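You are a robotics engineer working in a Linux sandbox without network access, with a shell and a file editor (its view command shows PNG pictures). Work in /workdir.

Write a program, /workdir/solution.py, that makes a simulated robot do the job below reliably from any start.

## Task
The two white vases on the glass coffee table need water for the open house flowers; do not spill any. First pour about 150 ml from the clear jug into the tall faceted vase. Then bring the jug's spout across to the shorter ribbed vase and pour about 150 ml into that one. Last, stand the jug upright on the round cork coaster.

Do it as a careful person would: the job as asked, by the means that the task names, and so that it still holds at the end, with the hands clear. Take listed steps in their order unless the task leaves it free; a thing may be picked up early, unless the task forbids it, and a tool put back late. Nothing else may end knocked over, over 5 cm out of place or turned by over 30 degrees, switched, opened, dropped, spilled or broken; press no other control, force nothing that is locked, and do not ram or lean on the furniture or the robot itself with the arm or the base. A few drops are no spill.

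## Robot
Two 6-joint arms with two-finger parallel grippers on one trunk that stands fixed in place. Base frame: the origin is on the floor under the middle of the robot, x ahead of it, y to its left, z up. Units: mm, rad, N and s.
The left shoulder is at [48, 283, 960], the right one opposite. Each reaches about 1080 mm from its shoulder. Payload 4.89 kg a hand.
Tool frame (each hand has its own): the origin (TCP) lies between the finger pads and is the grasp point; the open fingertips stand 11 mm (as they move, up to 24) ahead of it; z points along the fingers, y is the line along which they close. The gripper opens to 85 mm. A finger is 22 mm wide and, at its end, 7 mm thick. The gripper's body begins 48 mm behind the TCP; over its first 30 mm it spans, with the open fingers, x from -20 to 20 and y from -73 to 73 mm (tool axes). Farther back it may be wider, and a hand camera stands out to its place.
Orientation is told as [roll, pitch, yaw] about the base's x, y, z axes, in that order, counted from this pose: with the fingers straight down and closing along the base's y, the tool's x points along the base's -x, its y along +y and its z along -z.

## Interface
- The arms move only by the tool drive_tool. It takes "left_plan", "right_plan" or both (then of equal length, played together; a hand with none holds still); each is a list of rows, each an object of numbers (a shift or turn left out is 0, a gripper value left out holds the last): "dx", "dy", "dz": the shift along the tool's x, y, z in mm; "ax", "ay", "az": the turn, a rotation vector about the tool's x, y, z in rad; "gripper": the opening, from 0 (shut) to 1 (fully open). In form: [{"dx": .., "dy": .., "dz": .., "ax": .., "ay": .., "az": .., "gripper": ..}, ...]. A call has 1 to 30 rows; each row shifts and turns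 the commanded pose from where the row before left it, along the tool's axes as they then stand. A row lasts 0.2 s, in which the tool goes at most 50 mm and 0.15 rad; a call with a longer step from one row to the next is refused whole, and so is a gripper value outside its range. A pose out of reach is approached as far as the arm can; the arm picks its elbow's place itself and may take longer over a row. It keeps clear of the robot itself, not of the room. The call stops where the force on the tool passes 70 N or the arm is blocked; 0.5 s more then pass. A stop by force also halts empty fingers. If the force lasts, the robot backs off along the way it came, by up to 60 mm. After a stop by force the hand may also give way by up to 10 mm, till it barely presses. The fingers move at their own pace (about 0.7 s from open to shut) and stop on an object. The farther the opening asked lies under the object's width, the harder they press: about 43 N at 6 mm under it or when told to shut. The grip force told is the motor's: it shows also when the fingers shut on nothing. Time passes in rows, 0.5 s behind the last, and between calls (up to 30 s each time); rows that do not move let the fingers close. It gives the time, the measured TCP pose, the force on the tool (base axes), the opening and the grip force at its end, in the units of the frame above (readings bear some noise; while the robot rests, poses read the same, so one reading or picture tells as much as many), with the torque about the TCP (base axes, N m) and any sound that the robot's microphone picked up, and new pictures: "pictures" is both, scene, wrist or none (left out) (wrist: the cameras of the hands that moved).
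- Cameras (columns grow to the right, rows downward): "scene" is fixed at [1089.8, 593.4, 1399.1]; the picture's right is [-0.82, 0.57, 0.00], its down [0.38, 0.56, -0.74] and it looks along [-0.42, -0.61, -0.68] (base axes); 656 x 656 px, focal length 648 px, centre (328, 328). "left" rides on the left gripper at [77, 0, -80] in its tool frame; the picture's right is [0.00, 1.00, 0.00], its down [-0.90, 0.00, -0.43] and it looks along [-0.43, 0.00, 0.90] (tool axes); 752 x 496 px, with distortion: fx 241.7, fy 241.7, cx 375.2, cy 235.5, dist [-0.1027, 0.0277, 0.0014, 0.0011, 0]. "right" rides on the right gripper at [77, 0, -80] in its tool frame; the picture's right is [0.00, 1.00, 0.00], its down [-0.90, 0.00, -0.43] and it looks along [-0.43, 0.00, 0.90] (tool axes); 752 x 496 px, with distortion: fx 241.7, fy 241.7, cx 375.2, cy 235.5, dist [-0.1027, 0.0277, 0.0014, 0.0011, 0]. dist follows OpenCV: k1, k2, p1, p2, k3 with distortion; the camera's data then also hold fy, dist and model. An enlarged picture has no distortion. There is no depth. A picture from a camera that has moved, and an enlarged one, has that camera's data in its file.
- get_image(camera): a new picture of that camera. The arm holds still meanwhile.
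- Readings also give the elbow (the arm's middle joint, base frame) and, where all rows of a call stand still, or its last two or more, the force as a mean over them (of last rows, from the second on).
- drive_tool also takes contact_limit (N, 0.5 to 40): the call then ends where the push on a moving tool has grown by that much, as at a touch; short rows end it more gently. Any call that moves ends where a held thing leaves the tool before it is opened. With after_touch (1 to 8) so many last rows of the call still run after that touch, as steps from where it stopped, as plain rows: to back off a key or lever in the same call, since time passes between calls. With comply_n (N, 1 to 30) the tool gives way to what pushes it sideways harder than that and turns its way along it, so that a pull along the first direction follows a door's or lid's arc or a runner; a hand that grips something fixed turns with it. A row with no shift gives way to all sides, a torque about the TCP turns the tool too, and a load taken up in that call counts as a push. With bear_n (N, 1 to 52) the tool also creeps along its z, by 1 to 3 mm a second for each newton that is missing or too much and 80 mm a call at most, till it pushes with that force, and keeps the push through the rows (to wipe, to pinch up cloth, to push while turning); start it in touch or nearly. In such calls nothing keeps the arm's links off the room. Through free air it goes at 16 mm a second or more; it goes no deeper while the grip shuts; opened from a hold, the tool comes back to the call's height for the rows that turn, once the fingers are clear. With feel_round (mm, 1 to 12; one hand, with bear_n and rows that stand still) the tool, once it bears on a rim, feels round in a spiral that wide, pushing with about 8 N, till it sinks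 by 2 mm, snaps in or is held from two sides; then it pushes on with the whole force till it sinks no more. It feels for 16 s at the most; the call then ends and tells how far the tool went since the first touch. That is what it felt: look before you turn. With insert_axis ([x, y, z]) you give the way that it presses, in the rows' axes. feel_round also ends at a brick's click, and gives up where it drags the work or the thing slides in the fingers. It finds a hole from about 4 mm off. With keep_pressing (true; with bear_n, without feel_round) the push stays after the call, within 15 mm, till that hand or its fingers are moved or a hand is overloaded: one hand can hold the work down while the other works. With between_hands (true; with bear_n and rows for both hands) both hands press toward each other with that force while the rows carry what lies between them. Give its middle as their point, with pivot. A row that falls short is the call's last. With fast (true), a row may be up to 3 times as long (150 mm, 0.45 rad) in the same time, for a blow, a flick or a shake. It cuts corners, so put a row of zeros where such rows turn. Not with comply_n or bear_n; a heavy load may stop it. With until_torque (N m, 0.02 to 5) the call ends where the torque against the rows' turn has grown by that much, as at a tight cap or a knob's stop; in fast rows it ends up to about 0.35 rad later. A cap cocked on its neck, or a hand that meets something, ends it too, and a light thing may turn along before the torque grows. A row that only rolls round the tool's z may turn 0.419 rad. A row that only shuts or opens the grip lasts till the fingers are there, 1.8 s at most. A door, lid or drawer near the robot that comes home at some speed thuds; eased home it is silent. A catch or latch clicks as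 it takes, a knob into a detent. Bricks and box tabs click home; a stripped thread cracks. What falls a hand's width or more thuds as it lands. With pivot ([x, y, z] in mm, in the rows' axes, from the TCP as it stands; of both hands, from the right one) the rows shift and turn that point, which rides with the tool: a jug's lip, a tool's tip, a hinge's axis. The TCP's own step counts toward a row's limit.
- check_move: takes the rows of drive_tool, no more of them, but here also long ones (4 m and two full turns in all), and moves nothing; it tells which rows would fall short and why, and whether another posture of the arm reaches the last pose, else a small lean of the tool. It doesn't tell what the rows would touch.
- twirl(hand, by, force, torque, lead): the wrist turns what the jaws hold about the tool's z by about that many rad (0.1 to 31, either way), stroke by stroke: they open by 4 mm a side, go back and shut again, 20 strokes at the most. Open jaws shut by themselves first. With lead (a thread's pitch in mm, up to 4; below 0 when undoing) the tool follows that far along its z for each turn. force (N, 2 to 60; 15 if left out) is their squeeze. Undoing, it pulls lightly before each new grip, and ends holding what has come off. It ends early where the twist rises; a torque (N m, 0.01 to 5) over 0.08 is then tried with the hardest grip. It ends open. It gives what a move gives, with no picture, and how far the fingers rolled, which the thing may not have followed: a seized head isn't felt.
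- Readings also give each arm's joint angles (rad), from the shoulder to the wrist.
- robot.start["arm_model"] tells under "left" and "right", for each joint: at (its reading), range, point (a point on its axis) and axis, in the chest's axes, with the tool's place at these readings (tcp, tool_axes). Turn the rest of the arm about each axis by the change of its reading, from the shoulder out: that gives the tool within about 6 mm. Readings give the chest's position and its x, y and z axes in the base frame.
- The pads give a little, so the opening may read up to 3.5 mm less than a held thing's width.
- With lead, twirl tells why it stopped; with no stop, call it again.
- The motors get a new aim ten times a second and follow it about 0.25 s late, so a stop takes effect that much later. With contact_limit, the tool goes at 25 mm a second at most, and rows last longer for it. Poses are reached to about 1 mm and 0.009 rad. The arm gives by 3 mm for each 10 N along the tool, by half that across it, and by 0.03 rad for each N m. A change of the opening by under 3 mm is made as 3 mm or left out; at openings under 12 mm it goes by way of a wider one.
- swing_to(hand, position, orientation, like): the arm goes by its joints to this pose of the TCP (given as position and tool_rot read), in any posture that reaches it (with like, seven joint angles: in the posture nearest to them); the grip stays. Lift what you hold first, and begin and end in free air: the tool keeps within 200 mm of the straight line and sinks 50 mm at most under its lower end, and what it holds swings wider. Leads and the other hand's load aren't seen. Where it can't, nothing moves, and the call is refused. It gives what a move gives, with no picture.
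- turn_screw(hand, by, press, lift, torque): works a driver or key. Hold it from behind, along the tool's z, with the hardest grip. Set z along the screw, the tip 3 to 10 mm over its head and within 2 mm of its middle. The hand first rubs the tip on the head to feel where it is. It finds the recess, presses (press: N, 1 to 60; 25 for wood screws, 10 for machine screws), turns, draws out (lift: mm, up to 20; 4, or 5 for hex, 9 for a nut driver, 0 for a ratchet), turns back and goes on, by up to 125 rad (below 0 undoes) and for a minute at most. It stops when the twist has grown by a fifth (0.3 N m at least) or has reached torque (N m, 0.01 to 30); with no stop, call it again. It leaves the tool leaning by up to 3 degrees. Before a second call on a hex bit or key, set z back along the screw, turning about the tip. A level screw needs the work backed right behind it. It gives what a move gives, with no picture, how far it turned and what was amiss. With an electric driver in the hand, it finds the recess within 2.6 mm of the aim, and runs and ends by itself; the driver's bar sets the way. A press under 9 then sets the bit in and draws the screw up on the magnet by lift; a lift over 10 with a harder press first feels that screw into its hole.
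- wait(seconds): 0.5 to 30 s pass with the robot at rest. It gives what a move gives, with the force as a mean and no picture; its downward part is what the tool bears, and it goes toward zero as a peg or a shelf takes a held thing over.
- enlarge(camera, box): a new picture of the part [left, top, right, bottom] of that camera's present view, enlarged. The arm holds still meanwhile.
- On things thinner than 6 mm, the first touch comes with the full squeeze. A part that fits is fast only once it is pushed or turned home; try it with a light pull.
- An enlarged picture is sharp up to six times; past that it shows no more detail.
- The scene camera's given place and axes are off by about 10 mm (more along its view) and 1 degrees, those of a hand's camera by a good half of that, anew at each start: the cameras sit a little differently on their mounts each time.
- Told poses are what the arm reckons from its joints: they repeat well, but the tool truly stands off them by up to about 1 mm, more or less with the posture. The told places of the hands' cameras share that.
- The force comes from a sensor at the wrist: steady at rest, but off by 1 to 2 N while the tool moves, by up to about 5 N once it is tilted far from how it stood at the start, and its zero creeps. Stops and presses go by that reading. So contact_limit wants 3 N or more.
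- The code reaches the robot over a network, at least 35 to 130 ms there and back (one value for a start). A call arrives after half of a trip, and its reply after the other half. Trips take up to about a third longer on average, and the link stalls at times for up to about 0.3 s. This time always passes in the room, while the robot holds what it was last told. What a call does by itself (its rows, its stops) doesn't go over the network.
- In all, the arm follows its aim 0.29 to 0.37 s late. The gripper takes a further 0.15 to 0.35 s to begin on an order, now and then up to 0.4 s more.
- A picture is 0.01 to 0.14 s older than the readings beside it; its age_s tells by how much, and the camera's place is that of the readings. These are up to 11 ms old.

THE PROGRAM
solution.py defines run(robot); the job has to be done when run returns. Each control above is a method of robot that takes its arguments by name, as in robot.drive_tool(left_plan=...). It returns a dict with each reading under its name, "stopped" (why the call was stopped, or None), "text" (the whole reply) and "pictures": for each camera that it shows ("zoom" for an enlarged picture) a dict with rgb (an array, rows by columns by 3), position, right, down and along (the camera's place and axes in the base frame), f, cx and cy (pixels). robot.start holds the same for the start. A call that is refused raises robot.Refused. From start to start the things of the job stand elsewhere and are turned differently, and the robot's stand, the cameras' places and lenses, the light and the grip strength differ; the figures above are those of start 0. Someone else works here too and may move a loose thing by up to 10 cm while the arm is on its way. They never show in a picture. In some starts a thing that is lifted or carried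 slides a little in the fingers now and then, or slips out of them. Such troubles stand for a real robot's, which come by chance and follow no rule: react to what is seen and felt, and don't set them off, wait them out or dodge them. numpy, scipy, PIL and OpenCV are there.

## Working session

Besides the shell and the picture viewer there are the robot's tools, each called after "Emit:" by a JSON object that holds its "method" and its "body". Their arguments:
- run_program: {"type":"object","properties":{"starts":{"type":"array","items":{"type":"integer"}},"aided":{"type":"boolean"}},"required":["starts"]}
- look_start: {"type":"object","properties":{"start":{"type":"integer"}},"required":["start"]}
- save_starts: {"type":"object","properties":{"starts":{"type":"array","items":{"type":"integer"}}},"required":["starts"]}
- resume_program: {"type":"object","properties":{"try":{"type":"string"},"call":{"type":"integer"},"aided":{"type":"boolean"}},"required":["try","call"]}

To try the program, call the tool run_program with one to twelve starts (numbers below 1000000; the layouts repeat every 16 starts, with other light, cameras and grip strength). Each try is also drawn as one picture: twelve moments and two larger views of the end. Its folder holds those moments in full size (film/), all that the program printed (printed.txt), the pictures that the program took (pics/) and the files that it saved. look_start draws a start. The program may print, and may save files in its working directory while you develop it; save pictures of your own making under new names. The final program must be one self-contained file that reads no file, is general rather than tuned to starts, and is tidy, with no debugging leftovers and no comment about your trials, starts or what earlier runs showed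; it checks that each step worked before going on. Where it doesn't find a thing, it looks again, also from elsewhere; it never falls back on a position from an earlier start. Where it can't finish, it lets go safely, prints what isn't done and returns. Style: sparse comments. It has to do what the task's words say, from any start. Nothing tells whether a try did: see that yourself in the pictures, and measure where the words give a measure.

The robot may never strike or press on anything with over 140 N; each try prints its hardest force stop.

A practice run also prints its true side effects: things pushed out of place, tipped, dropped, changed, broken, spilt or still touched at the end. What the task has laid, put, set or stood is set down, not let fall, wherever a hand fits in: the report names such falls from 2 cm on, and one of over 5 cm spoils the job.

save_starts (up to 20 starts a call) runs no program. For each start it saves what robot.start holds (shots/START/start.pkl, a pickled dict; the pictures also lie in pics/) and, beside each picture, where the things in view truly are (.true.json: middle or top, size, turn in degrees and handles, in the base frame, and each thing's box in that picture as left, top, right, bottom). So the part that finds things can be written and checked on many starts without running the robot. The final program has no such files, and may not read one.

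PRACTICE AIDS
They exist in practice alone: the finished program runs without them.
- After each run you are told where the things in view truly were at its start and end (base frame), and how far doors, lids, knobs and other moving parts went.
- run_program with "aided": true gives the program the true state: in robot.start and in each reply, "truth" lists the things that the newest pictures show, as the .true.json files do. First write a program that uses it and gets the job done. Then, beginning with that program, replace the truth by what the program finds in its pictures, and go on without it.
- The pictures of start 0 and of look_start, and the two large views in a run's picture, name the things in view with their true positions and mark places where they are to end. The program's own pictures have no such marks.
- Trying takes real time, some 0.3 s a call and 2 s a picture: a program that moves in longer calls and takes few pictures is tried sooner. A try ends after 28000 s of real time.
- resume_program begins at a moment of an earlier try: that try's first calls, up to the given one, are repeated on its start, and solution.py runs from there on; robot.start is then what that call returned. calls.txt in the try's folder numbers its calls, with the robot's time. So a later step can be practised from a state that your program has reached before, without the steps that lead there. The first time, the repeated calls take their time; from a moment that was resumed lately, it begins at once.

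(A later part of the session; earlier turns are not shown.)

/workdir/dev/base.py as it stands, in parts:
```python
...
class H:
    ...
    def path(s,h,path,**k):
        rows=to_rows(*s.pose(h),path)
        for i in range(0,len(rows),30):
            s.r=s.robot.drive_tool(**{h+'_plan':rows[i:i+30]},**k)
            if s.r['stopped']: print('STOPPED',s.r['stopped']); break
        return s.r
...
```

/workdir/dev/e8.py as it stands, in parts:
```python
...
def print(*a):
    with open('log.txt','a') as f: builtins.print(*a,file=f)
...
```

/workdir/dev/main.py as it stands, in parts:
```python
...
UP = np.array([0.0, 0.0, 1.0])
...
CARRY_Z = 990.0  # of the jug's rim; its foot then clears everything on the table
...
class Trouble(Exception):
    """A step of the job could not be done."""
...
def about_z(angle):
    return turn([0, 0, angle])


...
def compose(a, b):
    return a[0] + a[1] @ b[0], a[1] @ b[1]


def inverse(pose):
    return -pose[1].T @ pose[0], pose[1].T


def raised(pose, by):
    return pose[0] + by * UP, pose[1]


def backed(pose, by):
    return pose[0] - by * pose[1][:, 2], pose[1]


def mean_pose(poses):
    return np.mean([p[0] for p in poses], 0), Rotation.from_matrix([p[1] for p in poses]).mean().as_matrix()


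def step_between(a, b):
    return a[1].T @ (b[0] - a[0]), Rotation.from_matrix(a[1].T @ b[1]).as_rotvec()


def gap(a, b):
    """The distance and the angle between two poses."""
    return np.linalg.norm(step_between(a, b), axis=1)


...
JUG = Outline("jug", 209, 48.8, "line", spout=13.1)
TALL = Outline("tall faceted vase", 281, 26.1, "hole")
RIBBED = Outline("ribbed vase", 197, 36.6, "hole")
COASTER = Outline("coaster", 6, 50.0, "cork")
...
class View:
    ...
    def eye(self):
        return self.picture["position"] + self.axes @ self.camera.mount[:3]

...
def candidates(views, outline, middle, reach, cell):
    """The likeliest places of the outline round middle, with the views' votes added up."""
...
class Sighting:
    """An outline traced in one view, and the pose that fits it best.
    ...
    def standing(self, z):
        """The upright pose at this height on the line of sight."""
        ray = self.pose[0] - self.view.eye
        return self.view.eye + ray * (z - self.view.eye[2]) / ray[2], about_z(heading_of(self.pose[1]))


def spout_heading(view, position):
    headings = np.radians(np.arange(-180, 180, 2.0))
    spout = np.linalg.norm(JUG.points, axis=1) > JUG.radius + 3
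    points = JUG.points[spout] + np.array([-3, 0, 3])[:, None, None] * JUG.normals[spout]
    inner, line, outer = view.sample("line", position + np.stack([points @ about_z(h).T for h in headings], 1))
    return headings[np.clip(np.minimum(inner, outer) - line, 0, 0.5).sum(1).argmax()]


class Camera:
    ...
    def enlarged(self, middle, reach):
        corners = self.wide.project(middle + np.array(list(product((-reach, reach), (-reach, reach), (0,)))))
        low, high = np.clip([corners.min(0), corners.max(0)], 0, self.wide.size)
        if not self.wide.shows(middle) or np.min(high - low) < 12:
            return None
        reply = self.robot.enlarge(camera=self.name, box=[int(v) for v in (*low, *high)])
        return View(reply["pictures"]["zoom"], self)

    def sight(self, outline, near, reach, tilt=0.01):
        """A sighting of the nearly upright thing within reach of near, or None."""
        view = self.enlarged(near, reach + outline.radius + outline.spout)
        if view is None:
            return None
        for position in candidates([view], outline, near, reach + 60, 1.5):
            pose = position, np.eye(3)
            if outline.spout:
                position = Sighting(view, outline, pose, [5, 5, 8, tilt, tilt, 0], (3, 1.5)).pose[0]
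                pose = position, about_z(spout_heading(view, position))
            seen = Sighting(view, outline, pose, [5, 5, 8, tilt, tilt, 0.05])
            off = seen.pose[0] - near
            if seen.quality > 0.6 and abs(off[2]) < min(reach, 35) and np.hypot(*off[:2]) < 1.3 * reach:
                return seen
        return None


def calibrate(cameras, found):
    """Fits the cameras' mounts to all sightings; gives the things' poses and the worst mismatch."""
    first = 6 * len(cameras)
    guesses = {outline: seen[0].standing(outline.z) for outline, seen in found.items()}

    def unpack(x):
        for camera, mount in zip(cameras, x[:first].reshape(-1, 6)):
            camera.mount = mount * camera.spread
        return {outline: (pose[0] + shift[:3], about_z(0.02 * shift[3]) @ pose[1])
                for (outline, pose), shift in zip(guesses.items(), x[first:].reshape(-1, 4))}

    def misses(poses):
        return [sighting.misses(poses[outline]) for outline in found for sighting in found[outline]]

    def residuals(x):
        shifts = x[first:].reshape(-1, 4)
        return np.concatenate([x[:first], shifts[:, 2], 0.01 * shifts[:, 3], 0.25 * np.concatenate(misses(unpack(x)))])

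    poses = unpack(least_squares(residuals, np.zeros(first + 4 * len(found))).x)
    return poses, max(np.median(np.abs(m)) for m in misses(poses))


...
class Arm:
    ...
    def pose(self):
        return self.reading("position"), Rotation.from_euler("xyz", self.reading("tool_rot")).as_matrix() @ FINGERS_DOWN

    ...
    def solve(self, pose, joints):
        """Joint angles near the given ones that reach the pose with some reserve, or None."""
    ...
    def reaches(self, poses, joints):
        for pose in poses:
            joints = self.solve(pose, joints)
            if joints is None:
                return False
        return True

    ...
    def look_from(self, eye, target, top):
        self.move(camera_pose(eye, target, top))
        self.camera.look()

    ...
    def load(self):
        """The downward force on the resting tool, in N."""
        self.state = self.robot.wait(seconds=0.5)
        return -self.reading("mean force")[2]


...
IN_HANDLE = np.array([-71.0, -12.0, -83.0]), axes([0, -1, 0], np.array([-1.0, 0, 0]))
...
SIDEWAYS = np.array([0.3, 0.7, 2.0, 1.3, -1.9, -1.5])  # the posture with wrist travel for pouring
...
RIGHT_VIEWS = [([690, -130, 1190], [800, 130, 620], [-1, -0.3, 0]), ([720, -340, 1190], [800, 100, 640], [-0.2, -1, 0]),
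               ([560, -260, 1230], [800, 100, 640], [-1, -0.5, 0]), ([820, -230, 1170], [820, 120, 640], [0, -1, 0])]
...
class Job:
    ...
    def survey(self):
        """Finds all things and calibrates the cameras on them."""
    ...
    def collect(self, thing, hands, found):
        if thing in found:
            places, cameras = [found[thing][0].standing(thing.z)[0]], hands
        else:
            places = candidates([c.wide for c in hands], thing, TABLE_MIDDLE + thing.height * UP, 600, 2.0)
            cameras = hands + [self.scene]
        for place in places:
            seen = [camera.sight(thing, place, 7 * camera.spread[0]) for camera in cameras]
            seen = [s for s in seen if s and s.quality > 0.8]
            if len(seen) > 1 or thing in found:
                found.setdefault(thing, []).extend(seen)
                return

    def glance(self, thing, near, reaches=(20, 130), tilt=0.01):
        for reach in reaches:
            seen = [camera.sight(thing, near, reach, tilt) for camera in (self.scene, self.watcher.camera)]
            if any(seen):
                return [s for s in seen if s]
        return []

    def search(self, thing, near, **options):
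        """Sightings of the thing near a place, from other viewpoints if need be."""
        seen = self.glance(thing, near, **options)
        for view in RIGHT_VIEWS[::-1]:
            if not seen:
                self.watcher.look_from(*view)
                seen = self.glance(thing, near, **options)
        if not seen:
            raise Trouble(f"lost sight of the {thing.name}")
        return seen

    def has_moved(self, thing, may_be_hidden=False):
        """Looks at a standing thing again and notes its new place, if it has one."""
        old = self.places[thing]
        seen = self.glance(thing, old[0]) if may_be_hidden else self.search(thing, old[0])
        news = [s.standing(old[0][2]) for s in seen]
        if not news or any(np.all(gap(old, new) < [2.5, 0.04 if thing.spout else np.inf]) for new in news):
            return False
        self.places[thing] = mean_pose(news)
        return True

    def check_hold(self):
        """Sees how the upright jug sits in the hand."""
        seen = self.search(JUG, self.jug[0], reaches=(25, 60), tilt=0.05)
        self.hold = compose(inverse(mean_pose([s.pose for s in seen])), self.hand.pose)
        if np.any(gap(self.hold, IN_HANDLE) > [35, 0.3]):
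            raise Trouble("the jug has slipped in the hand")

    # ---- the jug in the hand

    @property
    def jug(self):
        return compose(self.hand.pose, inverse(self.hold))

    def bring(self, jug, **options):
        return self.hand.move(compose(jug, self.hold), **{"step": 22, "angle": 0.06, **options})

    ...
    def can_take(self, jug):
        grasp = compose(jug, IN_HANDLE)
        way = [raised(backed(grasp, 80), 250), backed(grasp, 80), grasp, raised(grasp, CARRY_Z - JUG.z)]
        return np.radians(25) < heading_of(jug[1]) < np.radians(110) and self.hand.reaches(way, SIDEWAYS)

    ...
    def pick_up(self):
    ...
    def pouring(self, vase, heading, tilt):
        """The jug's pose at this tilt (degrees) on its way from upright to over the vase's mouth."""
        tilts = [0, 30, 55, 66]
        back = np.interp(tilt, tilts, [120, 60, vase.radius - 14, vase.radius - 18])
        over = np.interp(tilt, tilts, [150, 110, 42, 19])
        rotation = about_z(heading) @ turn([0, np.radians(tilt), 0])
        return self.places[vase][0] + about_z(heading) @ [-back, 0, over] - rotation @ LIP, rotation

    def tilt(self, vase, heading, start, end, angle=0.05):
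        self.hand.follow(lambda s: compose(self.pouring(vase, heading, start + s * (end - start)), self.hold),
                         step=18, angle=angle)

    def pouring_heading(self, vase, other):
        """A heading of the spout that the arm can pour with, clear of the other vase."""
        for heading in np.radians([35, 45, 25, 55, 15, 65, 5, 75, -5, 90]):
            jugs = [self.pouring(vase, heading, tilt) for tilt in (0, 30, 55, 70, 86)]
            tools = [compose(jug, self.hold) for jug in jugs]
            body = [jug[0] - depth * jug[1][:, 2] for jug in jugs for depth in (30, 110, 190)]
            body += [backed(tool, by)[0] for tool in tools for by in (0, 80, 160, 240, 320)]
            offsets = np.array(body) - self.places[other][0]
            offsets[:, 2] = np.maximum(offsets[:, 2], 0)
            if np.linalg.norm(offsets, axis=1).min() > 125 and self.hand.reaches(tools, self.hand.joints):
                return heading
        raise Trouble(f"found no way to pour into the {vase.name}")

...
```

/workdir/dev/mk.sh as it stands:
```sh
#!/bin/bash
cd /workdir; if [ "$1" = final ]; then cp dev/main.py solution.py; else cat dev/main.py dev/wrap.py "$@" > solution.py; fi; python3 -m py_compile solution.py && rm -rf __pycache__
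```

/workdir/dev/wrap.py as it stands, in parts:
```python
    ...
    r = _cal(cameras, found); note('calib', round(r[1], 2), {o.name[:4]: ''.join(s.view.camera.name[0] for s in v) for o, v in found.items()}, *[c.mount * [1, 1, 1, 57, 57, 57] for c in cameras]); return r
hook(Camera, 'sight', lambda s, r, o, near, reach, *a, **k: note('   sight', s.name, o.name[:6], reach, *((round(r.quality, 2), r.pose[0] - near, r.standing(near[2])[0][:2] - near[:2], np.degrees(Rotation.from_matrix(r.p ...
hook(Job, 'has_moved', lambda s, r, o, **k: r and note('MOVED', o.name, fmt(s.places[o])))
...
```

```bash
cd /workdir && head -70 runs/011_start33/log.txt | cut -c1-200; echo; head -80 runs/011_start32/log.txt | cut -c1-200
```

```text
   sight left jug 28.0 0.93 [-0.72 -1.96  3.11] [-0.37 -2.12] [-0.4 -2.5 90.1]
   sight right jug 28.0 0.97 [-11.67  -6.43  11.34] [-10.51   1.6 ] [-0.2 -1.5 90.3]
   sight scene jug 84.0 0.97 [ 19.82 -20.14 -14.95] [ 22.68 -11.05] [ 0.1  0.8 89.6]
   sight left tall f 28.0 1.0 [ 3.01 -1.59  0.77] [ 3.66 -1.71] [ 0.1  0.5 -0. ]
   sight right tall f 28.0 1.0 [-7.8  -4.58  9.53] [-0.42  2.34] [ 0.5  0.  -0. ]
   sight scene tall f 84.0 1.0 [ 21.93 -17.6   -7.69] [ 21.29 -12.22] [ 0.1 -0.7 -0. ]
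   sight left ribbed 28.0 0.98 [1.43 0.88 4.47] [ 3.67 -0.75] [1.1 1.5 0. ]
   sight right ribbed 28.0 0.92 [-9.44 -5.55 14.48] [-2.66  0.2 ] [ 0.   1.9 -0. ]
   sight scene ribbed 84.0 0.96 [23.91 -9.15  0.36] [23.91 -9.42] [ 2.3 -0.4 -0.1]
   sight left coaste 28.0 1.0 [2.54 3.04 1.29] [2.58 2.58] [-1.  -0.2  0. ]
   sight right coaste 28.0 1.0 [-5.28 -0.1   2.8 ] [-5.19  0.45] [ 1.  -0.5 -0. ]
   sight scene coaste 84.0 0.83 [ 28.27 -15.62 -18.31] [31.6  -3.14] [-2.  -0.2  0.9]
   sight left jug 28.0 0.96 [ 5.92 -0.12  4.37] [ 6.98 -1.91] [-0.4 -0.7 90.2]
   sight right jug 28.0 0.93 [-10.   -18.79   3.93] [ -9.83 -14.57] [ 0.3 -0.4 90.5]
   sight left tall f 28.0 1.0 [5.15 0.27 4.12] [ 9.91 -2.31] [ 0.7 -0.3 -0. ]
   sight right tall f 28.0 1.0 [ -9.8  -14.58   0.22] [ -9.65 -14.33] [-0.1  0.3 -0. ]
   sight left ribbed 28.0 0.92 [4.04 3.92 6.28] [ 8.4  -0.86] [2.4 1.  0.1]
   sight right ribbed 28.0 0.86 [-11.15 -19.19   7.23] [ -8.23 -13.69] [ 0.9  1.3 -0. ]
   sight left coaste 28.0 0.98 [9.83 3.48 0.47] [9.88 3.18] [-1.  -0.9  0. ]
   sight right coaste 28.0 1.0 [ -6.98 -18.23  -2.2 ] [ -6.96 -19.25] [1.8 0.1 0. ]
calib 0.45 {'jug': 'lrslr', 'tall': 'lrslr', 'ribb': 'lrslr', 'coas': 'lrslr'} [-2.4  -4.11  4.15 -0.66 -0.23 -0.01] [ 0.51  4.09 12.97 -0.28 -0.79 -0.05] [  5.84   2.07 -13.53   0.18   0.54  -0.52]
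place jug [756.7 231.2 669.7] [ 0.   0.  89.7] ERR [0.74 0.74 0.73] -0.3
place tall faceted vase [1043.3  187.8  741.7] [ 0.   0.  -1.9] ERR [0.26 0.81 0.67] 
place ribbed vase [948.1  77.3 657.9] [ 0.   0.  -3.2] ERR [0.07 1.32 0.94] 
place coaster [726.6  11.6 464.2] [ 0.   0.  -0.6] ERR [ 0.56  1.63 -1.81] 
grip 28.5 25 25.5 [ 4.4 -2.2 -1.1]
   sight scene jug 20 0.91 [-0.24 -1.55 -2.43] [ 0.26 -0.07] [ 0.8  0.9 89.5]
   sight right jug 20 0.92 [-0.21  0.04  0.73] [-0.16  0.82] [-0.3 -0.7 89.9]
   sight scene jug 20 0.9 [-0.44 -2.19 -3.53] [ 0.28 -0.04] [ 0.8  1.  89.5]
   sight right jug 20 0.92 [-0.22  0.11  0.65] [-0.18  0.81] [-0.3 -0.7 89.9]
   sight scene jug 20 0.88 [-0.12 -1.33 -2.28] [0.35 0.06] [ 0.1  0.9 89.5]
   sight right jug 20 0.92 [-0.27 -0.45  1.17] [-0.2   0.81] [-0.4 -0.7 89.9]
grip 50.7 85 73.8 [ 2.7 -1.  -2.2]
   sight scene jug 25 0.88 [ 2.06 -1.32 -5.39] [3.18 2.05] [ 0.4  3.5 88.1]
   sight right jug 25 0.86 [ 1.93  0.79 -0.81] [ 1.86 -0.15] [-0.3  2.4 88.6]
hold 57.4 [-0.2 -2.  -3.1] [ 0.3  1.1 -1.4] open 74.9
Traceback (most recent call last):
  File "solution.py", line 775, in run
    try: _run(robot)
         ~~~~^^^^^^^
  File "solution.py", line 724, in run
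    job.pour(TALL, RIBBED)
    ~~~~~~~~^^^^^^^^^^^^^^
  File "solution.py", line 654, in pour
    heading = self.aim(vase, other, tilt)
  File "solution.py", line 634, in aim
    heading = self.pouring_heading(vase, other)
  File "solution.py", line 750, in f
    r = orig(self, *a, **k); after(self, r, *a, **k); return r
  File "solution.py", line 629, in pouring_heading
    raise Trouble(f"found no way to pour into the {vase.name}")
<run_path>.Trouble: found no way to pour into the tall faceted vase


   sight left jug 28.0 1.0 [-19.77  17.51  10.93] [-20.22  18.72] [  0.9  -1.  -82.9]
   sight right jug 28.0 0.98 [-0.32  1.39 -0.42] [-0.33  1.04] [  0.4   0.4 -82.8]
   sight scene jug 84.0 0.86 [-13.35  28.32 -27.79] [  3.53 -15.08] [ -0.5  -0.  -85.4]
   sight left tall f 28.0 1.0 [-8.94  6.53  7.75] [-3.13  3.4 ] [ 0.   0.2 -0. ]
   sight right tall f 28.0 1.0 [10.91 -7.2  -0.26] [10.72 -7.32] [-0.5 -0.1 -0. ]
   sight scene tall f 84.0 0.62 [-92.7   26.27   3.78] [-93.63  31.82] [-0.9 -6.5 -0.3]
   sight left ribbed 28.0 0.98 [-14.24  10.08  11.25] [-8.01  3.19] [2.  2.2 0. ]
   sight right ribbed 28.0 0.93 [ 5.92 -7.69  6.13] [ 9.36 -6.78] [-0.4  1.5  0.1]
   sight scene ribbed 84.0 0.77 [ -7.62   5.56 -15.9 ] [-6.   -9.12] [-2.5  0.1 -0. ]
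   sight left coaste 28.0 1.0 [-11.67  10.24   5.14] [-11.69   8.92] [-1.9  0.5 -0.1]
   sight right coaste 28.0 1.0 [10.   -5.87 -6.08] [ 9.76 -7.53] [ 1.2 -0.7 -0. ]
   sight scene coaste 84.0 1.0 [ -1.27   6.65 -16.9 ] [ 5.94 -7.69] [0.8 0.6 0.3]
   sight left jug 28.0 0.92 [19.9  11.19  8.22] [20.69  9.63] [ -0.7  -0.  -82.8]
   sight right jug 28.0 0.91 [ 25.7  -10.1    2.89] [25.62 -6.52] [  0.4   0.8 -82.9]
   sight left tall f 28.0 1.0 [13.69 15.84  5.81] [19.95 10.78] [ 0.4 -0.  -0. ]
   sight right tall f 28.0 1.0 [18.62 -4.89  3.56] [21.04 -1.46] [-0.1 -0.4 -0. ]
   sight left ribbed 28.0 0.87 [14.1  20.5   8.37] [20.68 11.98] [1.9 1.2 0.1]
   sight right ribbed 28.0 0.87 [18.83 -6.76  9.59] [23.78 -1.42] [ 1.2  0.9 -0. ]
   sight left coaste 28.0 1.0 [21.06 15.81  5.23] [21.55 13.23] [-1.4 -0.6  0.1]
   sight right coaste 28.0 1.0 [27.42 -7.95 -0.81] [27.42 -8.41] [ 1.6 -0.2 -0. ]
calib 0.63 {'jug': 'lrslr', 'tall': 'lrlr', 'ribb': 'lrlr', 'coas': 'lrslr'} [-4.29  8.73 16.5  -0.37 -0.24  0.05] [ 7.17  1.09  4.61  0.24 -0.01  0.34] [  1.34  -7.85 -21.34   0.26   0.14  -0.51]
place jug [698.8 303.7 669.7] [  0.    0.  -83.3] ERR [-0.21  1.    0.67] -0.3
place tall faceted vase [1015.3   91.2  741.8] [0. 0. 6.] ERR [-1.65  0.25  0.83] 
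place ribbed vase [984.7 -43.1 658.6] [0.  0.  5.2] ERR [-2.26  0.91  1.56] 
place coaster [715.2  78.5 465.1] [ 0.   0.  -0.3] ERR [-1.77  0.51 -0.87] 
grip 23.7 55 55.1 [-1.   0.7 -0.1]
   sight scene jug 20 0.79 [-3.64  9.36 -6.52] [ 0.33 -0.94] [ -0.2   0.3 -85.7]
   sight right jug 20 0.9 [-0.07  2.78 -1.48] [-0.03  0.97] [  0.1   0.7 -83.2]
grip 34.0 0 21.6 [-0.6 -0.7 -0.2]
grip 48.1 55 55.1 [-0.3  0.  -1.2]
   sight scene jug 20 0.79 [  6.98 -14.07   9.04] [1.5  0.23] [-1.   0.  48.8]
   sight right jug 20 0.92 [1.34 1.32 0.6 ] [1.32 2.06] [ 0.2 -0.  50.2]
MOVED jug [700.2 304.8 669.7] [ 0.   0.  49.5]
grip 57.8 25 25.1 [-4.6 -0.9 -1.2]
   sight scene jug 20 0.79 [  5.15 -14.3    8.45] [ 0.02 -0.93] [-1.  -0.  48.4]
   sight right jug 20 0.93 [-0.21  0.41  0.45] [-0.23  0.95] [ 0.2 -0.  50.3]
   sight scene jug 20 0.77 [  5.99 -16.64   9.92] [-0.03 -0.95] [-1.1  0.  48.5]
   sight right jug 20 0.93 [-0.12  0.6   0.28] [-0.12  0.95] [ 0.2 -0.  50.3]
   sight scene jug 20 0.78 [  6.15 -17.15  10.24] [-0.07 -0.95] [-1.1  0.  48.5]
   sight right jug 20 0.94 [-0.16 -0.1   0.83] [-0.18  0.92] [ 0.2  0.  50.4]
grip 80.2 85 73.2 [-2.4  1.8 -1. ]
   sight scene jug 25 NONE
   sight right jug 25 0.72 [ 1.03 -4.26  2.67] [ 0.97 -0.74] [   0.1   -2.4 -129. ]
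Traceback (most recent call last):
  File "solution.py", line 775, in run
    try: _run(robot)
         ~~~~^^^^^^^
  File "solution.py", line 723, in run
    job.pick_up()
    ~~~~~~~~~~~^^
  File "solution.py", line 601, in pick_up
    self.check_hold()
    ~~~~~~~~~~~~~~~^^
  File "solution.py", line 750, in f
    r = orig(self, *a, **k); after(self, r, *a, **k); return r
  File "solution.py", line 524, in check_hold
    raise Trouble("the jug has slipped in the hand")
<run_path>.Trouble: the jug has slipped in the hand
```

View /workdir/runs/011_start32/film.png

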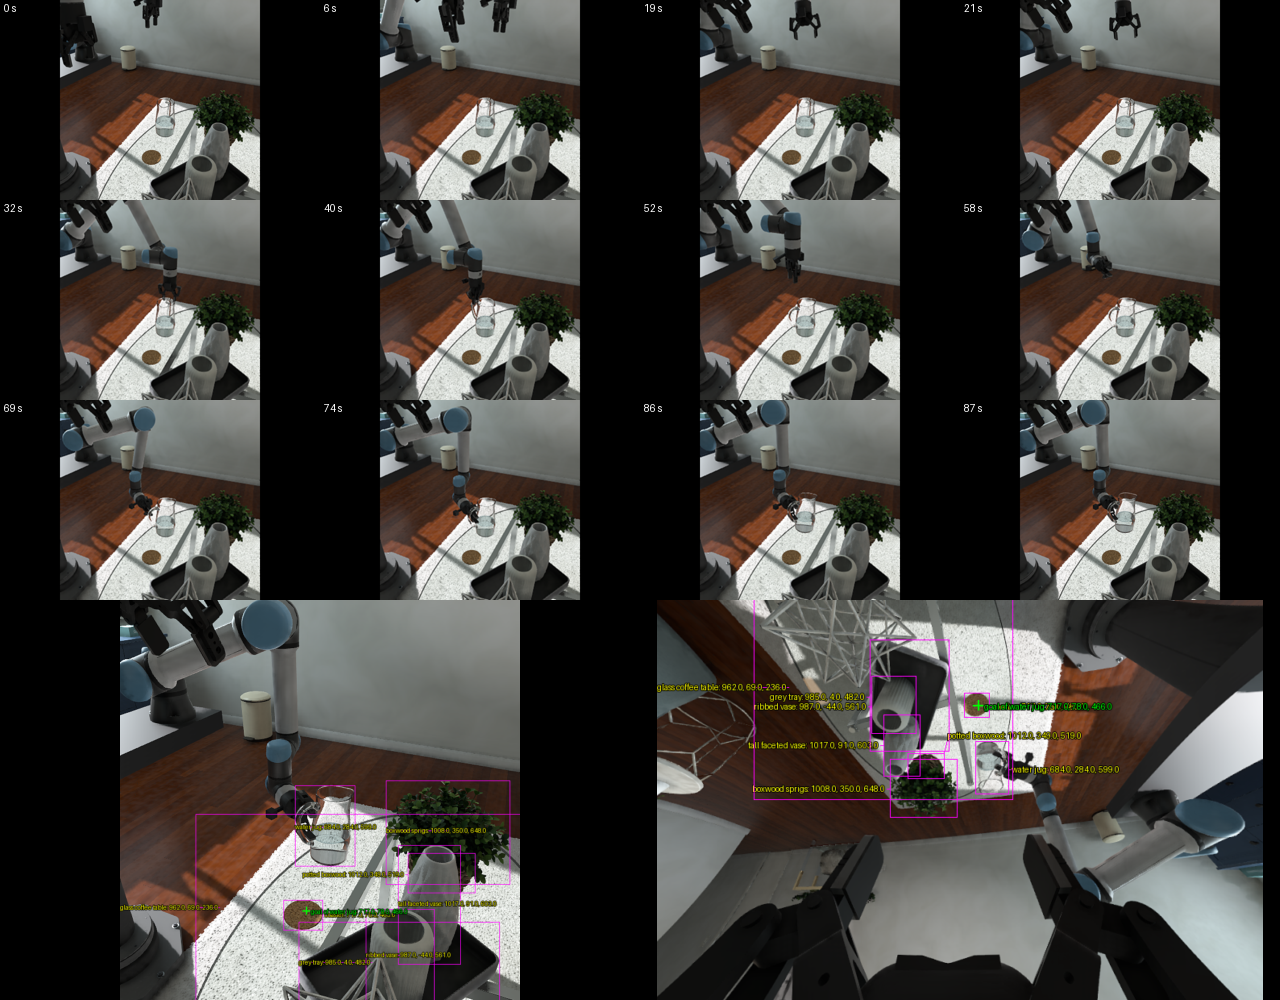

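```bash
cd /workdir && python3 - <<'E'
import re
s=open('dev/main.py').read()
old=s[s.index("    def sight(self, outline, near, reach, tilt=0.01):"):s.index("def calibrate(")]
new='''    def sight(self, outline, near, reach, tilt=0.01):
        """A sighting of the nearly upright thing within reach of the pose near, or None."""
        view = self.enlarged(near[0], reach + outline.radius + outline.spout)
        if view is None:
            return None
        for position in candidates([view], outline, near[0], reach + 60, 1.5):
            rotations = [near[1]]
            if outline.spout:
                position = Sighting(view, outline, (position, near[1]), [5, 5, 8, tilt, tilt, 0], (3, 1.5)).pose[0]
                heading = spout_heading(view, position)
                rotations += [about_z(heading), about_z(heading + np.pi)]  # the handle can pass for the spout
            seen = max((Sighting(view, outline, (position, r), [5, 5, 8, tilt, tilt, 0.05]) for r in rotations),
                       key=lambda sighting: sighting.quality)
            off = seen.pose[0] - near[0]
            if seen.quality > 0.6 and abs(off[2]) < min(reach, 35) and np.hypot(*off[:2]) < 1.3 * reach:
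                return seen
        return None


'''
s=s.replace(old,new)
s=s.replace('''            places, cameras = [found[thing][0].standing(thing.z)[0]], hands
''','''            places, cameras = [found[thing][0].standing(thing.z)[0]], hands
''')
s=s.replace("camera.sight(thing, place, 7 * camera.spread[0])","camera.sight(thing, (place, np.eye(3)), 7 * camera.spread[0])")
old=s[s.index("    def glance(self"):s.index("    # ---- the jug in the hand")]
new='''    def glance(self, thing, near, reaches=(20, 130), tilt=0.01):
        """The first clear sighting of the thing near a pose, else the best one, else None."""
        for reach in reaches:
            best = None
            for camera in (self.watcher.camera, self.scene):
                seen = camera.sight(thing, near, reach, tilt)
                if seen and seen.quality > 0.8:
                    return seen
                if seen and (not best or seen.quality > best.quality):
                    best = seen
            if best:
                return best
        return None

    def search(self, thing, near, **options):
        """Like glance, but from other viewpoints too if need be."""
        for view in [None] + RIGHT_VIEWS[::-1]:
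            if view:
                self.watcher.look_from(*view)
            seen = self.glance(thing, near, **options)
            if seen:
                return seen
        raise Trouble(f"lost sight of the {thing.name}")

    def has_moved(self, thing, may_be_hidden=False):
        """Looks at a standing thing again and notes its new place, if it has one."""
        old = self.places[thing]
        seen = self.glance(thing, old) if may_be_hidden else self.search(thing, old)
        if not seen:
            return False
        new = seen.standing(old[0][2])
        if np.all(gap(old, new) < ([3, 0.04] if thing is JUG else [4, np.inf])):
            return False
        self.places[thing] = new
        return True

    def check_hold(self):
        """Sees how the upright jug sits in the hand."""
        seen = self.search(JUG, self.jug, reaches=(25, 60), tilt=0.05)
        self.hold = compose(inverse(seen.pose), self.hand.pose)
        if np.any(gap(self.hold, IN_HANDLE) > [35, 0.3]):
            raise Trouble("the jug has slipped in the hand")

'''
s=s.replace(old,new)
s=s[:s.index("def mean_pose")]+s[s.index("def step_between"):]
s=s.replace("[150, 110, 42, 19]","[165, 128, 58, 19]")
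old=s[s.index("            body = [jug[0]"):s.index("                return heading\n        raise Trouble(f\"found no way")]
new='''            body = [jug[0] - depth * jug[1][:, 2] for jug in jugs for depth in (30, 100, 160)]
            body += [backed(tool, by)[0] for tool in tools for by in (0, 80, 160, 240, 320)]
            offsets = np.array(body) - self.places[other][0]
            room = np.hypot(np.maximum(np.hypot(*offsets.T[:2]) - 50, 0), np.maximum(offsets[:, 2], 0))
            if room.min() > 78 and self.hand.reaches(tools, self.hand.joints):
'''
s=s.replace(old,new)
open('dev/main.py','w').write(s)
w=open('dev/wrap.py').read()
w=w.replace("r.pose[0] - near, r.standing(near[2])[0][:2] - near[:2]","r.pose[0] - near[0], r.standing(near[0][2])[0][:2] - near[0][:2]")
open('dev/wrap.py','w').write(w)
E
cat > dev/t_reach.py <<'E'
import sys,json,pickle; sys.path.insert(0,'/workdir/dev')
from main import *
np.set_printoptions(precision=2,suppress=True,linewidth=170)
class R: pass
for s in range(16):
    r=R(); r.start=pickle.load(open(f'/workdir/shots/{s}/start.pkl','rb')); j=Job(r)
    T={t['name']:t for t in json.load(open(f'/workdir/shots/{s}/pics/000_scene.true.json'))['things']}
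    RJ=about_z(np.radians(T['water jug']['yaw']+180))
    j.places={JUG:(np.array(T['water jug']['centre'])+RJ@[24.5,0,104],RJ),COASTER:(np.array(T['coaster']['top']),np.eye(3))}
    for o in (TALL,RIBBED): j.places[o]=(np.r_[T[o.name]['centre'][:2],o.z],np.eye(3))
    j.hold=IN_HANDLE; out=f"{s:2d} take{int(j.can_take(j.places[JUG]))} "+''.join(str(int(j.can_take((j.places[JUG][0],about_z(np.radians(h)))))) for h in (50,65,80,95))
    q=j.hand.solve(raised(compose((j.places[JUG][0],about_z(1.3)),IN_HANDLE),320),SIDEWAYS)
    for v,o in((TALL,RIBBED),(RIBBED,TALL)):
        out+=f' | {j.places[v][0][:2]} '
        for h in range(-5,100,10):
            jugs=[j.pouring(v,np.radians(h),t) for t in (0,30,55,70,86)]; tools=[compose(x,j.hold) for x in jugs]
            body=[x[0]-d*x[1][:,2] for x in jugs for d in (30,100,160)]+[backed(t,b)[0] for t in tools for b in (0,80,160,240,320)]
            off=np.array(body)-j.places[o][0]; room=np.hypot(np.maximum(np.hypot(*off.T[:2])-50,0),np.maximum(off[:,2],0)).min()
            out+=f"{min(room,199):4.0f}" if j.hand.reaches([raised(tools[0],CARRY_Z-jugs[0][0][2])]+tools,q) else '   .'
    out+=f' | {j.places[COASTER][0][:2]} '
    for h in range(15,110,15):
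        jug=j.places[COASTER][0]+209*UP,about_z(np.radians(h)); tool=compose(jug,j.hold)
        out+=str(int(j.hand.reaches([raised(tool,CARRY_Z-jug[0][2]),tool,backed(tool,80),raised(backed(tool,80),250)],q)))
    print(out)
E
python3 dev/t_reach.py
```

```text
 0 take0 1111 | [1017.   91.]    .   . 150 132 116 102  94  90   .   .   . | [987. -44.]    .   . 119 125 130 134 137   .   .   .   . | [717.  78.] 0111111
 1 take1 1111 | [1043.  187.]    .   .   .  94  90  90  90  90  95   .   . | [948.  76.]    .   . 141 144 147 148 148 147 144   .   . | [726.  10.] 1111111
 2 take1 1111 | [1067.  305.]    .   .   .   .  90  90  90  90  95   .   . | [972. 194.]    .   .   . 144 147 148 148 147 144 141   . | [750.  85.] 0111111
 3 take0 0111 | [924. 157.]  104   .   .  90  90  90  96 109 128 148   . | [773.  76.]    .   . 172 173 173 171 169 165 160 154 148 | [555.  28.] 0111111
 4 take0 1111 | [1017.   13.]    .   .   .  94  90  90  90   .   .   .   . | [922. -98.]    . 137 141 144 147 148 148   .   .   .   . | [ 708. -285.] 1111000
 5 take1 1111 | [941. 187.]  137   .   .  94  90  90  90  90  95 106   . | [846.  76.]    .   . 141 144 147 148 148 147 144 141   . | [621. -83.] 1111111
 6 take1 1111 | [886. 137.]  137   .   .  94  90  90  90  90  95 106   . | [791.  26.]    .   . 141 144 147 148 148 147 144 141   . | [569. -40.] 1111111
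 7 take0 1111 | [1045.   82.]    .   .   .  95  90  90  90  90   .   .   . | [918. -67.]    . 186 190 194 196 197 197   .   .   .   . | [ 698. -184.] 1111100
 8 take1 1111 | [1002.  187.]    .   .   .  94  90  90  90  90  95   .   . | [907.  76.]    .   . 141 144 147 148 148 147 144   .   . | [680. -20.] 1111111
 9 take1 1111 | [1017.  273.]    .   .   .  94  90  90  90  90  95 106   . | [922. 162.]  131   .   . 144 147 148 148 147 144 141   . | [695. -18.] 1111111
10 take1 1111 | [868. 187.]  137   .   .  94  90  90  90  90  95 106 121 | [773.  76.]    .   . 141 144 147 148 148 147 144 141 136 | [553.  22.] 1111111
11 take1 1111 | [1017.  309.]    .   .   .   .  90  90  90  90  95 106   . | [922. 198.]  131   .   . 144 147 148 148 147 144 141   . | [706.  92.] 0111111
12 take1 1111 | [1014.  187.]    .   .   .  94  90  90  90  90  95   .   . | [919.  76.]    .   . 141 144 147 148 148 147 144   .   . | [707. -69.] 1111111
13 take1 1111 | [1017.  138.]    .   .   .  94  90  90  90  90  95   .   . | [922.  27.]    .   . 141 144 147 148 148 147   .   .   . | [709. -57.] 1111111
14 take1 1111 | [1021.  137.]    .   . 104  94  90  90  90  90  95   .   . | [926.  26.]    .   . 141 144 147 148 148 147   .   .   . | [703.  -7.] 1111111
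15 take1 1111 | [937. 264.]  151   .   .  96  90  90  90  90  92 103 120 | [831. 126.]  157   . 167 171 174 175 176 175 173 169 165 | [609.  60.] 0111111
```

```bash
cd /workdir && sed -i 's/\[35, 45, 25, 55, 15, 65, 5, 75, -5, 90\]/[40, 50, 30, 60, 20, 70, 10, 80, 0, 90]/' dev/main.py && dev/mk.sh
```

```text
(no output)
```

Emit:
{"method": "run_program", "body": {"starts": [33,32], "aided": true}}

```text
start 33: the program ran to its end; ended at 311 s after 229 calls; force stops 0; side effects: none; picture: runs/012_start33/film.png
truly, at the start (base frame, mm): water jug middle [756.0, 206.0, 565.0], turned -90.0 degrees; tall faceted vase middle [1043.0, 187.0, 603.0], turned -90.0 degrees; ribbed vase middle [948.0, 76.0, 561.0], turned -90.0 degrees; coaster top [726.0, 10.0, 466.0], turned -90.0 degrees
truly, at the end (base frame, mm): water jug middle [715.0, -11.0, 571.0], turned -120.0 degrees; tall faceted vase middle [1043.0, 187.0, 603.0], turned -90.0 degrees; ribbed vase middle [948.0, 76.0, 561.0], turned -90.0 degrees; coaster top [727.0, 11.0, 466.0], turned -90.0 degrees; coaster middle [727.0, 11.0, 463.0], turned -90.0 degrees
truly, parts that move: boxwood sprigs turns from -10 (shut) to 10 (open) degrees: 0 at the start, 0 to 0.2 on the way, 0.2 at the end
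Poured about 160 ml into the tall faceted vase.
Poured about 159 ml into the ribbed vase.

start 32: the program ran to its end; ended at 350 s after 248 calls; force stops 0; side effects: none; picture: runs/012_start32/film.png
truly, at the start (base frame, mm): water jug middle [696.0, 327.0, 565.0], turned 97.0 degrees; tall faceted vase middle [1017.0, 91.0, 603.0], turned -90.0 degrees; ribbed vase middle [987.0, -44.0, 561.0], turned -91.0 degrees; coaster top [717.0, 78.0, 466.0], turned 179.0 degrees
truly, at the end (base frame, mm): water jug middle [705.0, 55.0, 571.0], turned -120.0 degrees; tall faceted vase middle [1017.0, 91.0, 603.0], turned -90.0 degrees; ribbed vase middle [987.0, -44.0, 561.0], turned -91.0 degrees; coaster top [718.0, 78.0, 466.0], turned 179.0 degrees; coaster middle [718.0, 78.0, 463.0], turned 179.0 degrees
truly, parts that move: boxwood sprigs turns from -10 (shut) to 10 (open) degrees: 0 at the start, 0 to 0.2 on the way, 0.2 at the end
Poured about 168 ml into the tall faceted vase.
Poured about 152 ml into the ribbed vase.
```

```bash
cd /workdir && tail -n +22 runs/012_start33/log.txt | cut -c1-170
```

```text
place jug [756.7 231.3 669.8] [ 0.   0.  89.6] ERR [0.72 0.78 0.78] -0.4
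place tall faceted vase [1043.3  187.9  741.7] [0.  0.  1.7] ERR [0.27 0.9  0.69] 
place ribbed vase [948.   77.4 657.9] [ 0.   0.  -3.2] ERR [0.02 1.38 0.95] 
place coaster [726.5  11.6 464.2] [ 0.   0.  -0.6] ERR [ 0.5   1.63 -1.81] 
grip 28.7 25 25.5 [ 4.4 -2.1 -1.3]
   sight right jug 20 0.93 [-0.15  0.18  0.5 ] [-0.12  0.72] [-0.3 -0.6 90. ]
   sight right jug 20 0.94 [-0.15  0.1   0.55] [-0.11  0.69] [-0.2 -0.6 89.9]
   sight right jug 20 0.92 [-0.29 -0.57  1.09] [-0.22  0.6 ] [-0.4 -0.5 89.9]
grip 50.6 85 72.8 [ 4.3 -2.8 -1.5]
   sight right jug 25 0.87 [ 1.16  0.62 -0.1 ] [1.16 0.5 ] [-0.3  2.3 88.5]
hold 57.0 [ 0.6 -1.2 -0.1] [-0.3  0.4 -1. ] open 73.8
heading 40.0
   sight right tall f 20 NONE
   sight scene tall f 20 1.0 [-0.05 -0.55 -0.76] [-0.1  -0.02] [-0.1 -0.   1.7]
   sight right ribbed 20 0.92 [-2.6  -4.4   4.81] [-0.55 -0.73] [-2.4  1.2 -3.3]
   sight right jug 25 0.69 [-0.8  -3.38  1.8 ] [ 0.38 -0.8 ] [ 0.6 -1.1 24.5]
   sight scene jug 25 0.94 [ 0.04 -1.55 -2.68] [0.26 1.07] [ 0.2  0.8 39.8]
hold 70.9 [-0.4 -2.4 -2.7] [-0.1  1.4 -1.1] open 73.8
   sight right tall f 20 0.81 [ 11.09  15.28 -13.95] [ 1.   -0.84] [ 1.6 -1.3  1.5]
   sight right tall f 20 0.66 [-4.91 -7.31  7.06] [0.18 0.88] [0.7 1.  1.8]
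   sight scene tall f 20 1.0 [-0.05 -0.49 -0.67] [-0.1  -0.02] [-0.1 -0.   1.7]
res 83.4 tilt 53.85 poured 0.0 rate 0.0 [-1648.3 -1648.3 -1648.3] 73.8
res 87.9 tilt 56.58 poured -4.7 rate 0.0 [-1611.6 -1613.7 -1614.7] 73.8
res 92.5 tilt 58.20 poured 1.6 rate 0.5 [-1603.5 -1601.4 -1602.4] 73.8
res 97.1 tilt 59.91 poured 2.1 rate 0.4 [-1582.1 -1581.  -1581. ] 74.5
res 101.7 tilt 61.29 poured -1.0 rate 0.0 [-1632. -1632. -1633.] 74.5
res 106.2 tilt 62.85 poured 6.2 rate 1.9 [-1599.4 -1596.3 -1595.3] 74.5
res 110.8 tilt 64.22 poured 6.9 rate 0.0 [-1618.8 -1617.7 -1619.8] 74.5
res 115.4 tilt 65.70 poured 6.9 rate 0.0 [-1601.4 -1599.4 -1601.4] 74.5
res 120.0 tilt 67.66 poured 8.4 rate 0.4 [-1646.3 -1646.3 -1645.3] 74.5
res 124.5 tilt 69.03 poured 29.1 rate 6.0 [-1609.6 -1599.4 -1596.3] 74.5
  upd 125.6 tilt 69.03 poured 39.3 rate 6.7 [-1599.4 -1596.3 -1586.1] 74.5
  upd 126.8 tilt 69.03 poured 41.3 rate 4.9 [-1596.3 -1586.1 -1584.1] 74.5
  upd 127.9 tilt 69.03 poured 41.3 rate 3.4 [-1586.1 -1584.1 -1584.1] 74.5
res 132.5 tilt 69.89 poured 68.2 rate 6.7 [-1580.  -1573.9 -1564.7] 74.5
  upd 133.6 tilt 69.89 poured 70.2 rate 5.4 [-1573.9 -1564.7 -1562.7] 74.5
  upd 134.8 tilt 69.89 poured 75.3 rate 4.4 [-1564.7 -1562.7 -1557.6] 74.5
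  upd 135.9 tilt 69.89 poured 76.3 rate 2.6 [-1562.7 -1557.6 -1556.6] 74.5
res 140.7 tilt 71.21 poured 98.6 rate 5.3 [-1518.9 -1511.7 -1505.6] 74.5
  upd 141.8 tilt 71.21 poured 105.8 rate 5.5 [-1511.7 -1505.6 -1498.5] 74.5
  upd 142.9 tilt 71.21 poured 105.8 rate 4.0 [-1505.6 -1498.5 -1498.5] 74.5
res 147.5 tilt 71.91 poured 127.9 rate 5.1 [-1473.  -1469.9 -1461.8] 74.5
  upd 148.6 tilt 71.91 poured 131.9 rate 4.9 [-1469.9 -1461.8 -1457.7] 74.5
  upd 149.7 tilt 71.91 poured 130.9 rate 3.4 [-1461.8 -1457.7 -1458.7] 74.5
  upd 150.9 tilt 71.91 poured 131.9 rate 1.0 [-1457.7 -1458.7 -1457.7] 74.5
res 155.5 tilt 72.82 poured 153.0 rate 5.8 [-1478.1 -1469.9 -1464.8] 74.5
heading 40.0
   sight right ribbed 20 NONE
   sight scene ribbed 20 0.98 [0.2  6.65 8.83] [-0.02  0.05] [ 2.2  0.3 -3.2]
   sight right tall f 20 1.0 [ 0.29  0.12 -0.32] [ 0.06 -0.26] [-0.  -0.2  1.7]
   sight right jug 25 0.92 [-0.54  0.93  0.67] [-0.37  1.47] [ 0.8 -0.6 39.3]
hold 176.1 [-0.2 -1.3 -2.1] [ 0.7  0.7 -1.6] open 74.5
   sight right ribbed 20 0.74 [-0.09 -0.86 -0.58] [-0.33 -1.3 ] [-2.1  0.6 -3.3]
   sight scene ribbed 20 0.99 [0.21 6.54 8.67] [-0.    0.07] [ 2.2  0.3 -3.2]
   sight right ribbed 20 NONE
   sight scene ribbed 20 0.98 [0.19 6.4  8.48] [-0.02  0.06] [ 2.2  0.3 -3.2]
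res 188.5 tilt 54.22 poured 1.0 rate 0.4 [-1442.4 -1439.3 -1441.4] 74.5
res 193.0 tilt 56.60 poured 0.5 rate 0.0 [-1436.3 -1435.3 -1436.3] 74.5
res 197.6 tilt 58.23 poured -4.7 rate 0.0 [-1437.3 -1438.3 -1440.4] 74.5
res 202.2 tilt 59.77 poured 1.5 rate 0.4 [-1438.3 -1437.3 -1437.3] 74.5
res 206.8 tilt 61.31 poured -4.2 rate 0.0 [-1438.3 -1440.4 -1441.4] 74.5
res 211.4 tilt 63.06 poured 3.2 rate 0.9 [-1449.5 -1447.5 -1447.5] 74.5
res 216.0 tilt 64.43 poured 2.7 rate 0.5 [-1437.3 -1435.3 -1436.3] 74.5
res 220.6 tilt 66.01 poured 2.1 rate 0.5 [-1427.1 -1424.1 -1426.1] 74.5
res 225.2 tilt 67.41 poured 8.2 rate 2.2 [-1467.9 -1466.9 -1462.8] 74.5
res 229.7 tilt 69.19 poured 12.2 rate 0.5 [-1489.3 -1487.3 -1488.3] 74.5
res 234.3 tilt 70.44 poured 14.3 rate 0.4 [-1483.2 -1483.2 -1482.2] 74.9
res 238.9 tilt 71.95 poured 8.7 rate 0.0 [-1467.9 -1468.9 -1472. ] 74.9
res 243.5 tilt 73.63 poured 36.2 rate 8.0 [-1440.4 -1430.2 -1422. ] 74.9
  upd 244.6 tilt 73.63 poured 42.3 rate 7.2 [-1430.2 -1422.  -1415.9] 74.9
  upd 245.7 tilt 73.63 poured 45.4 rate 5.2 [-1422.  -1415.9 -1412.8] 74.9
  upd 246.8 tilt 73.63 poured 49.5 rate 3.9 [-1415.9 -1412.8 -1408.8] 74.9
res 251.4 tilt 74.55 poured 71.5 rate 5.1 [-1411.8 -1404.7 -1400.6] 74.9
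  upd 252.6 tilt 74.55 poured 74.5 rate 4.1 [-1404.7 -1400.6 -1397.6] 74.9
res 257.1 tilt 75.46 poured 102.5 rate 7.0 [-1382.3 -1371.  -1367. ] 74.9
  upd 258.3 tilt 75.46 poured 105.6 rate 5.2 [-1371.  -1367.  -1363.9] 74.9
  upd 259.4 tilt 75.46 poured 109.7 rate 3.2 [-1367.  -1363.9 -1359.8] 74.9
res 264.0 tilt 76.00 poured 117.9 rate 1.3 [-1358.8 -1358.8 -1355.8] 74.9
res 268.6 tilt 77.39 poured 148.5 rate 8.4 [-1317.  -1305.8 -1297.7] 74.9
   sight right coaste 20 1.0 [-0.55  0.92 -2.94] [-0.56 -0.46] [ 1.7 -0.3 -0.7]
   sight right jug 25 0.92 [ 0.84 -0.29  1.15] [0.86 0.73] [-0.4 -0.2 60. ]
hold 290.3 [-0.  -2.2 -0.9] [ 0.4  0.6 -1.7] open 74.9
   sight right coaste 20 0.67 [-0.39  1.5  -3.61] [-0.41 -0.2 ] [ 2.9 -0.6 -0.8]
   sight scene coaste 20 0.85 [-0.25 -0.35 -1.07] [-0.04  0.39] [-2.3  0.4 -0.8]
   sight right coaste 20 0.63 [-0.55 -6.28 19.31] [-0.45  2.85] [ 7.8 -0.1 -0.9]
   sight scene coaste 20 NONE
stopped stopped in row 9 (left hand): the force on the tool changed by as much as was asked; the commanded pose now lies on the row's line, as far along as the tool got [
grip 304.7 25 25.5 [ 4.5 -1.3 -1.2]
   sight right jug 20 0.97 [ 0.98 -0.36  1.96] [1.   0.94] [ 0.2 -0.8 60. ]
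```

View /workdir/runs/012_start33/film.png

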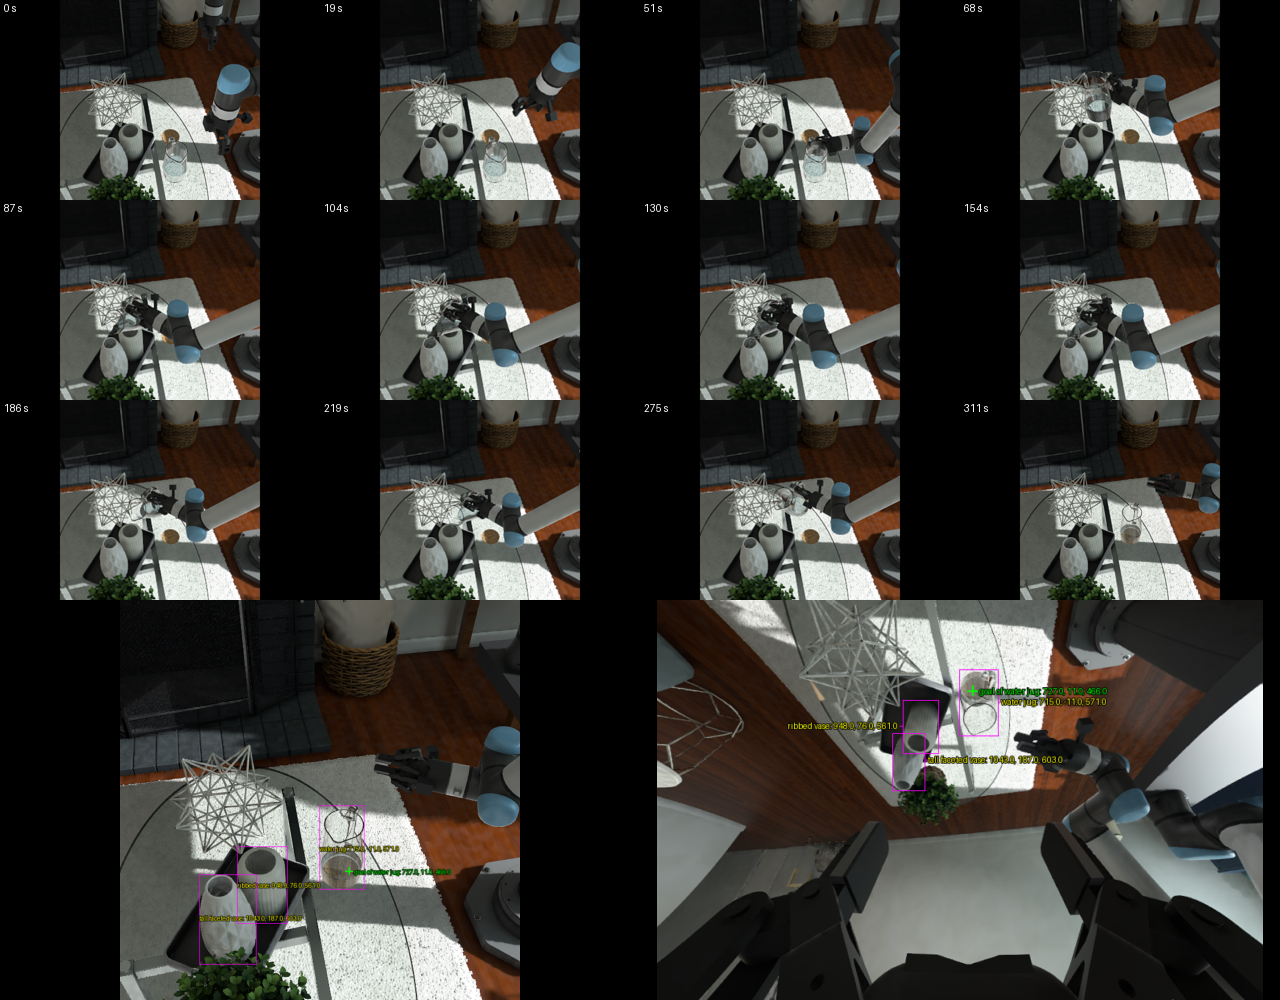

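```bash
cd /workdir
cat > dev/e9.py <<'E'

def _run(robot):
    job = Job(robot); job.survey(); job.pick_up()
    job.places[TALL] = (np.array([800., 130, 800]), np.eye(3)); h = np.radians(45); v = TALL
    up = job.pouring(v, h, 0); job.bring(raised(up, CARRY_Z - up[0][2])); job.bring(up); job.check_hold()
    job.tilt(v, h, 0, 55); tilt = 55.; L = []
    def rec(kind):
        J = job.jug; s = job.hand.state
        L.append((kind, s['time_s'], np.degrees(np.arccos(J[1][2, 2])), -s['left_mean force'][2] / .00981 if kind == 'w' else np.nan, s['left_opening']))
    rng = np.random.default_rng(int(robot.start['left_position'][0] * 10)); t1 = 62 + rng.uniform(0, 2)
    while t1 < 83:
        job.tilt(v, h, tilt, t1); tilt = t1; rec('m')
        for i in range(18): job.hand.load(); rec('w')
        t1 += rng.uniform(1.5, 4.5)
    job.tilt(v, h, tilt, tilt - 8, angle=.1); rec('m'); job.tilt(v, h, tilt - 8, 0); job.check_hold()
    pickle.dump(L, open('L.pkl', 'wb'))
E
dev/mk.sh dev/e9.py
```

```text
(no output)
```

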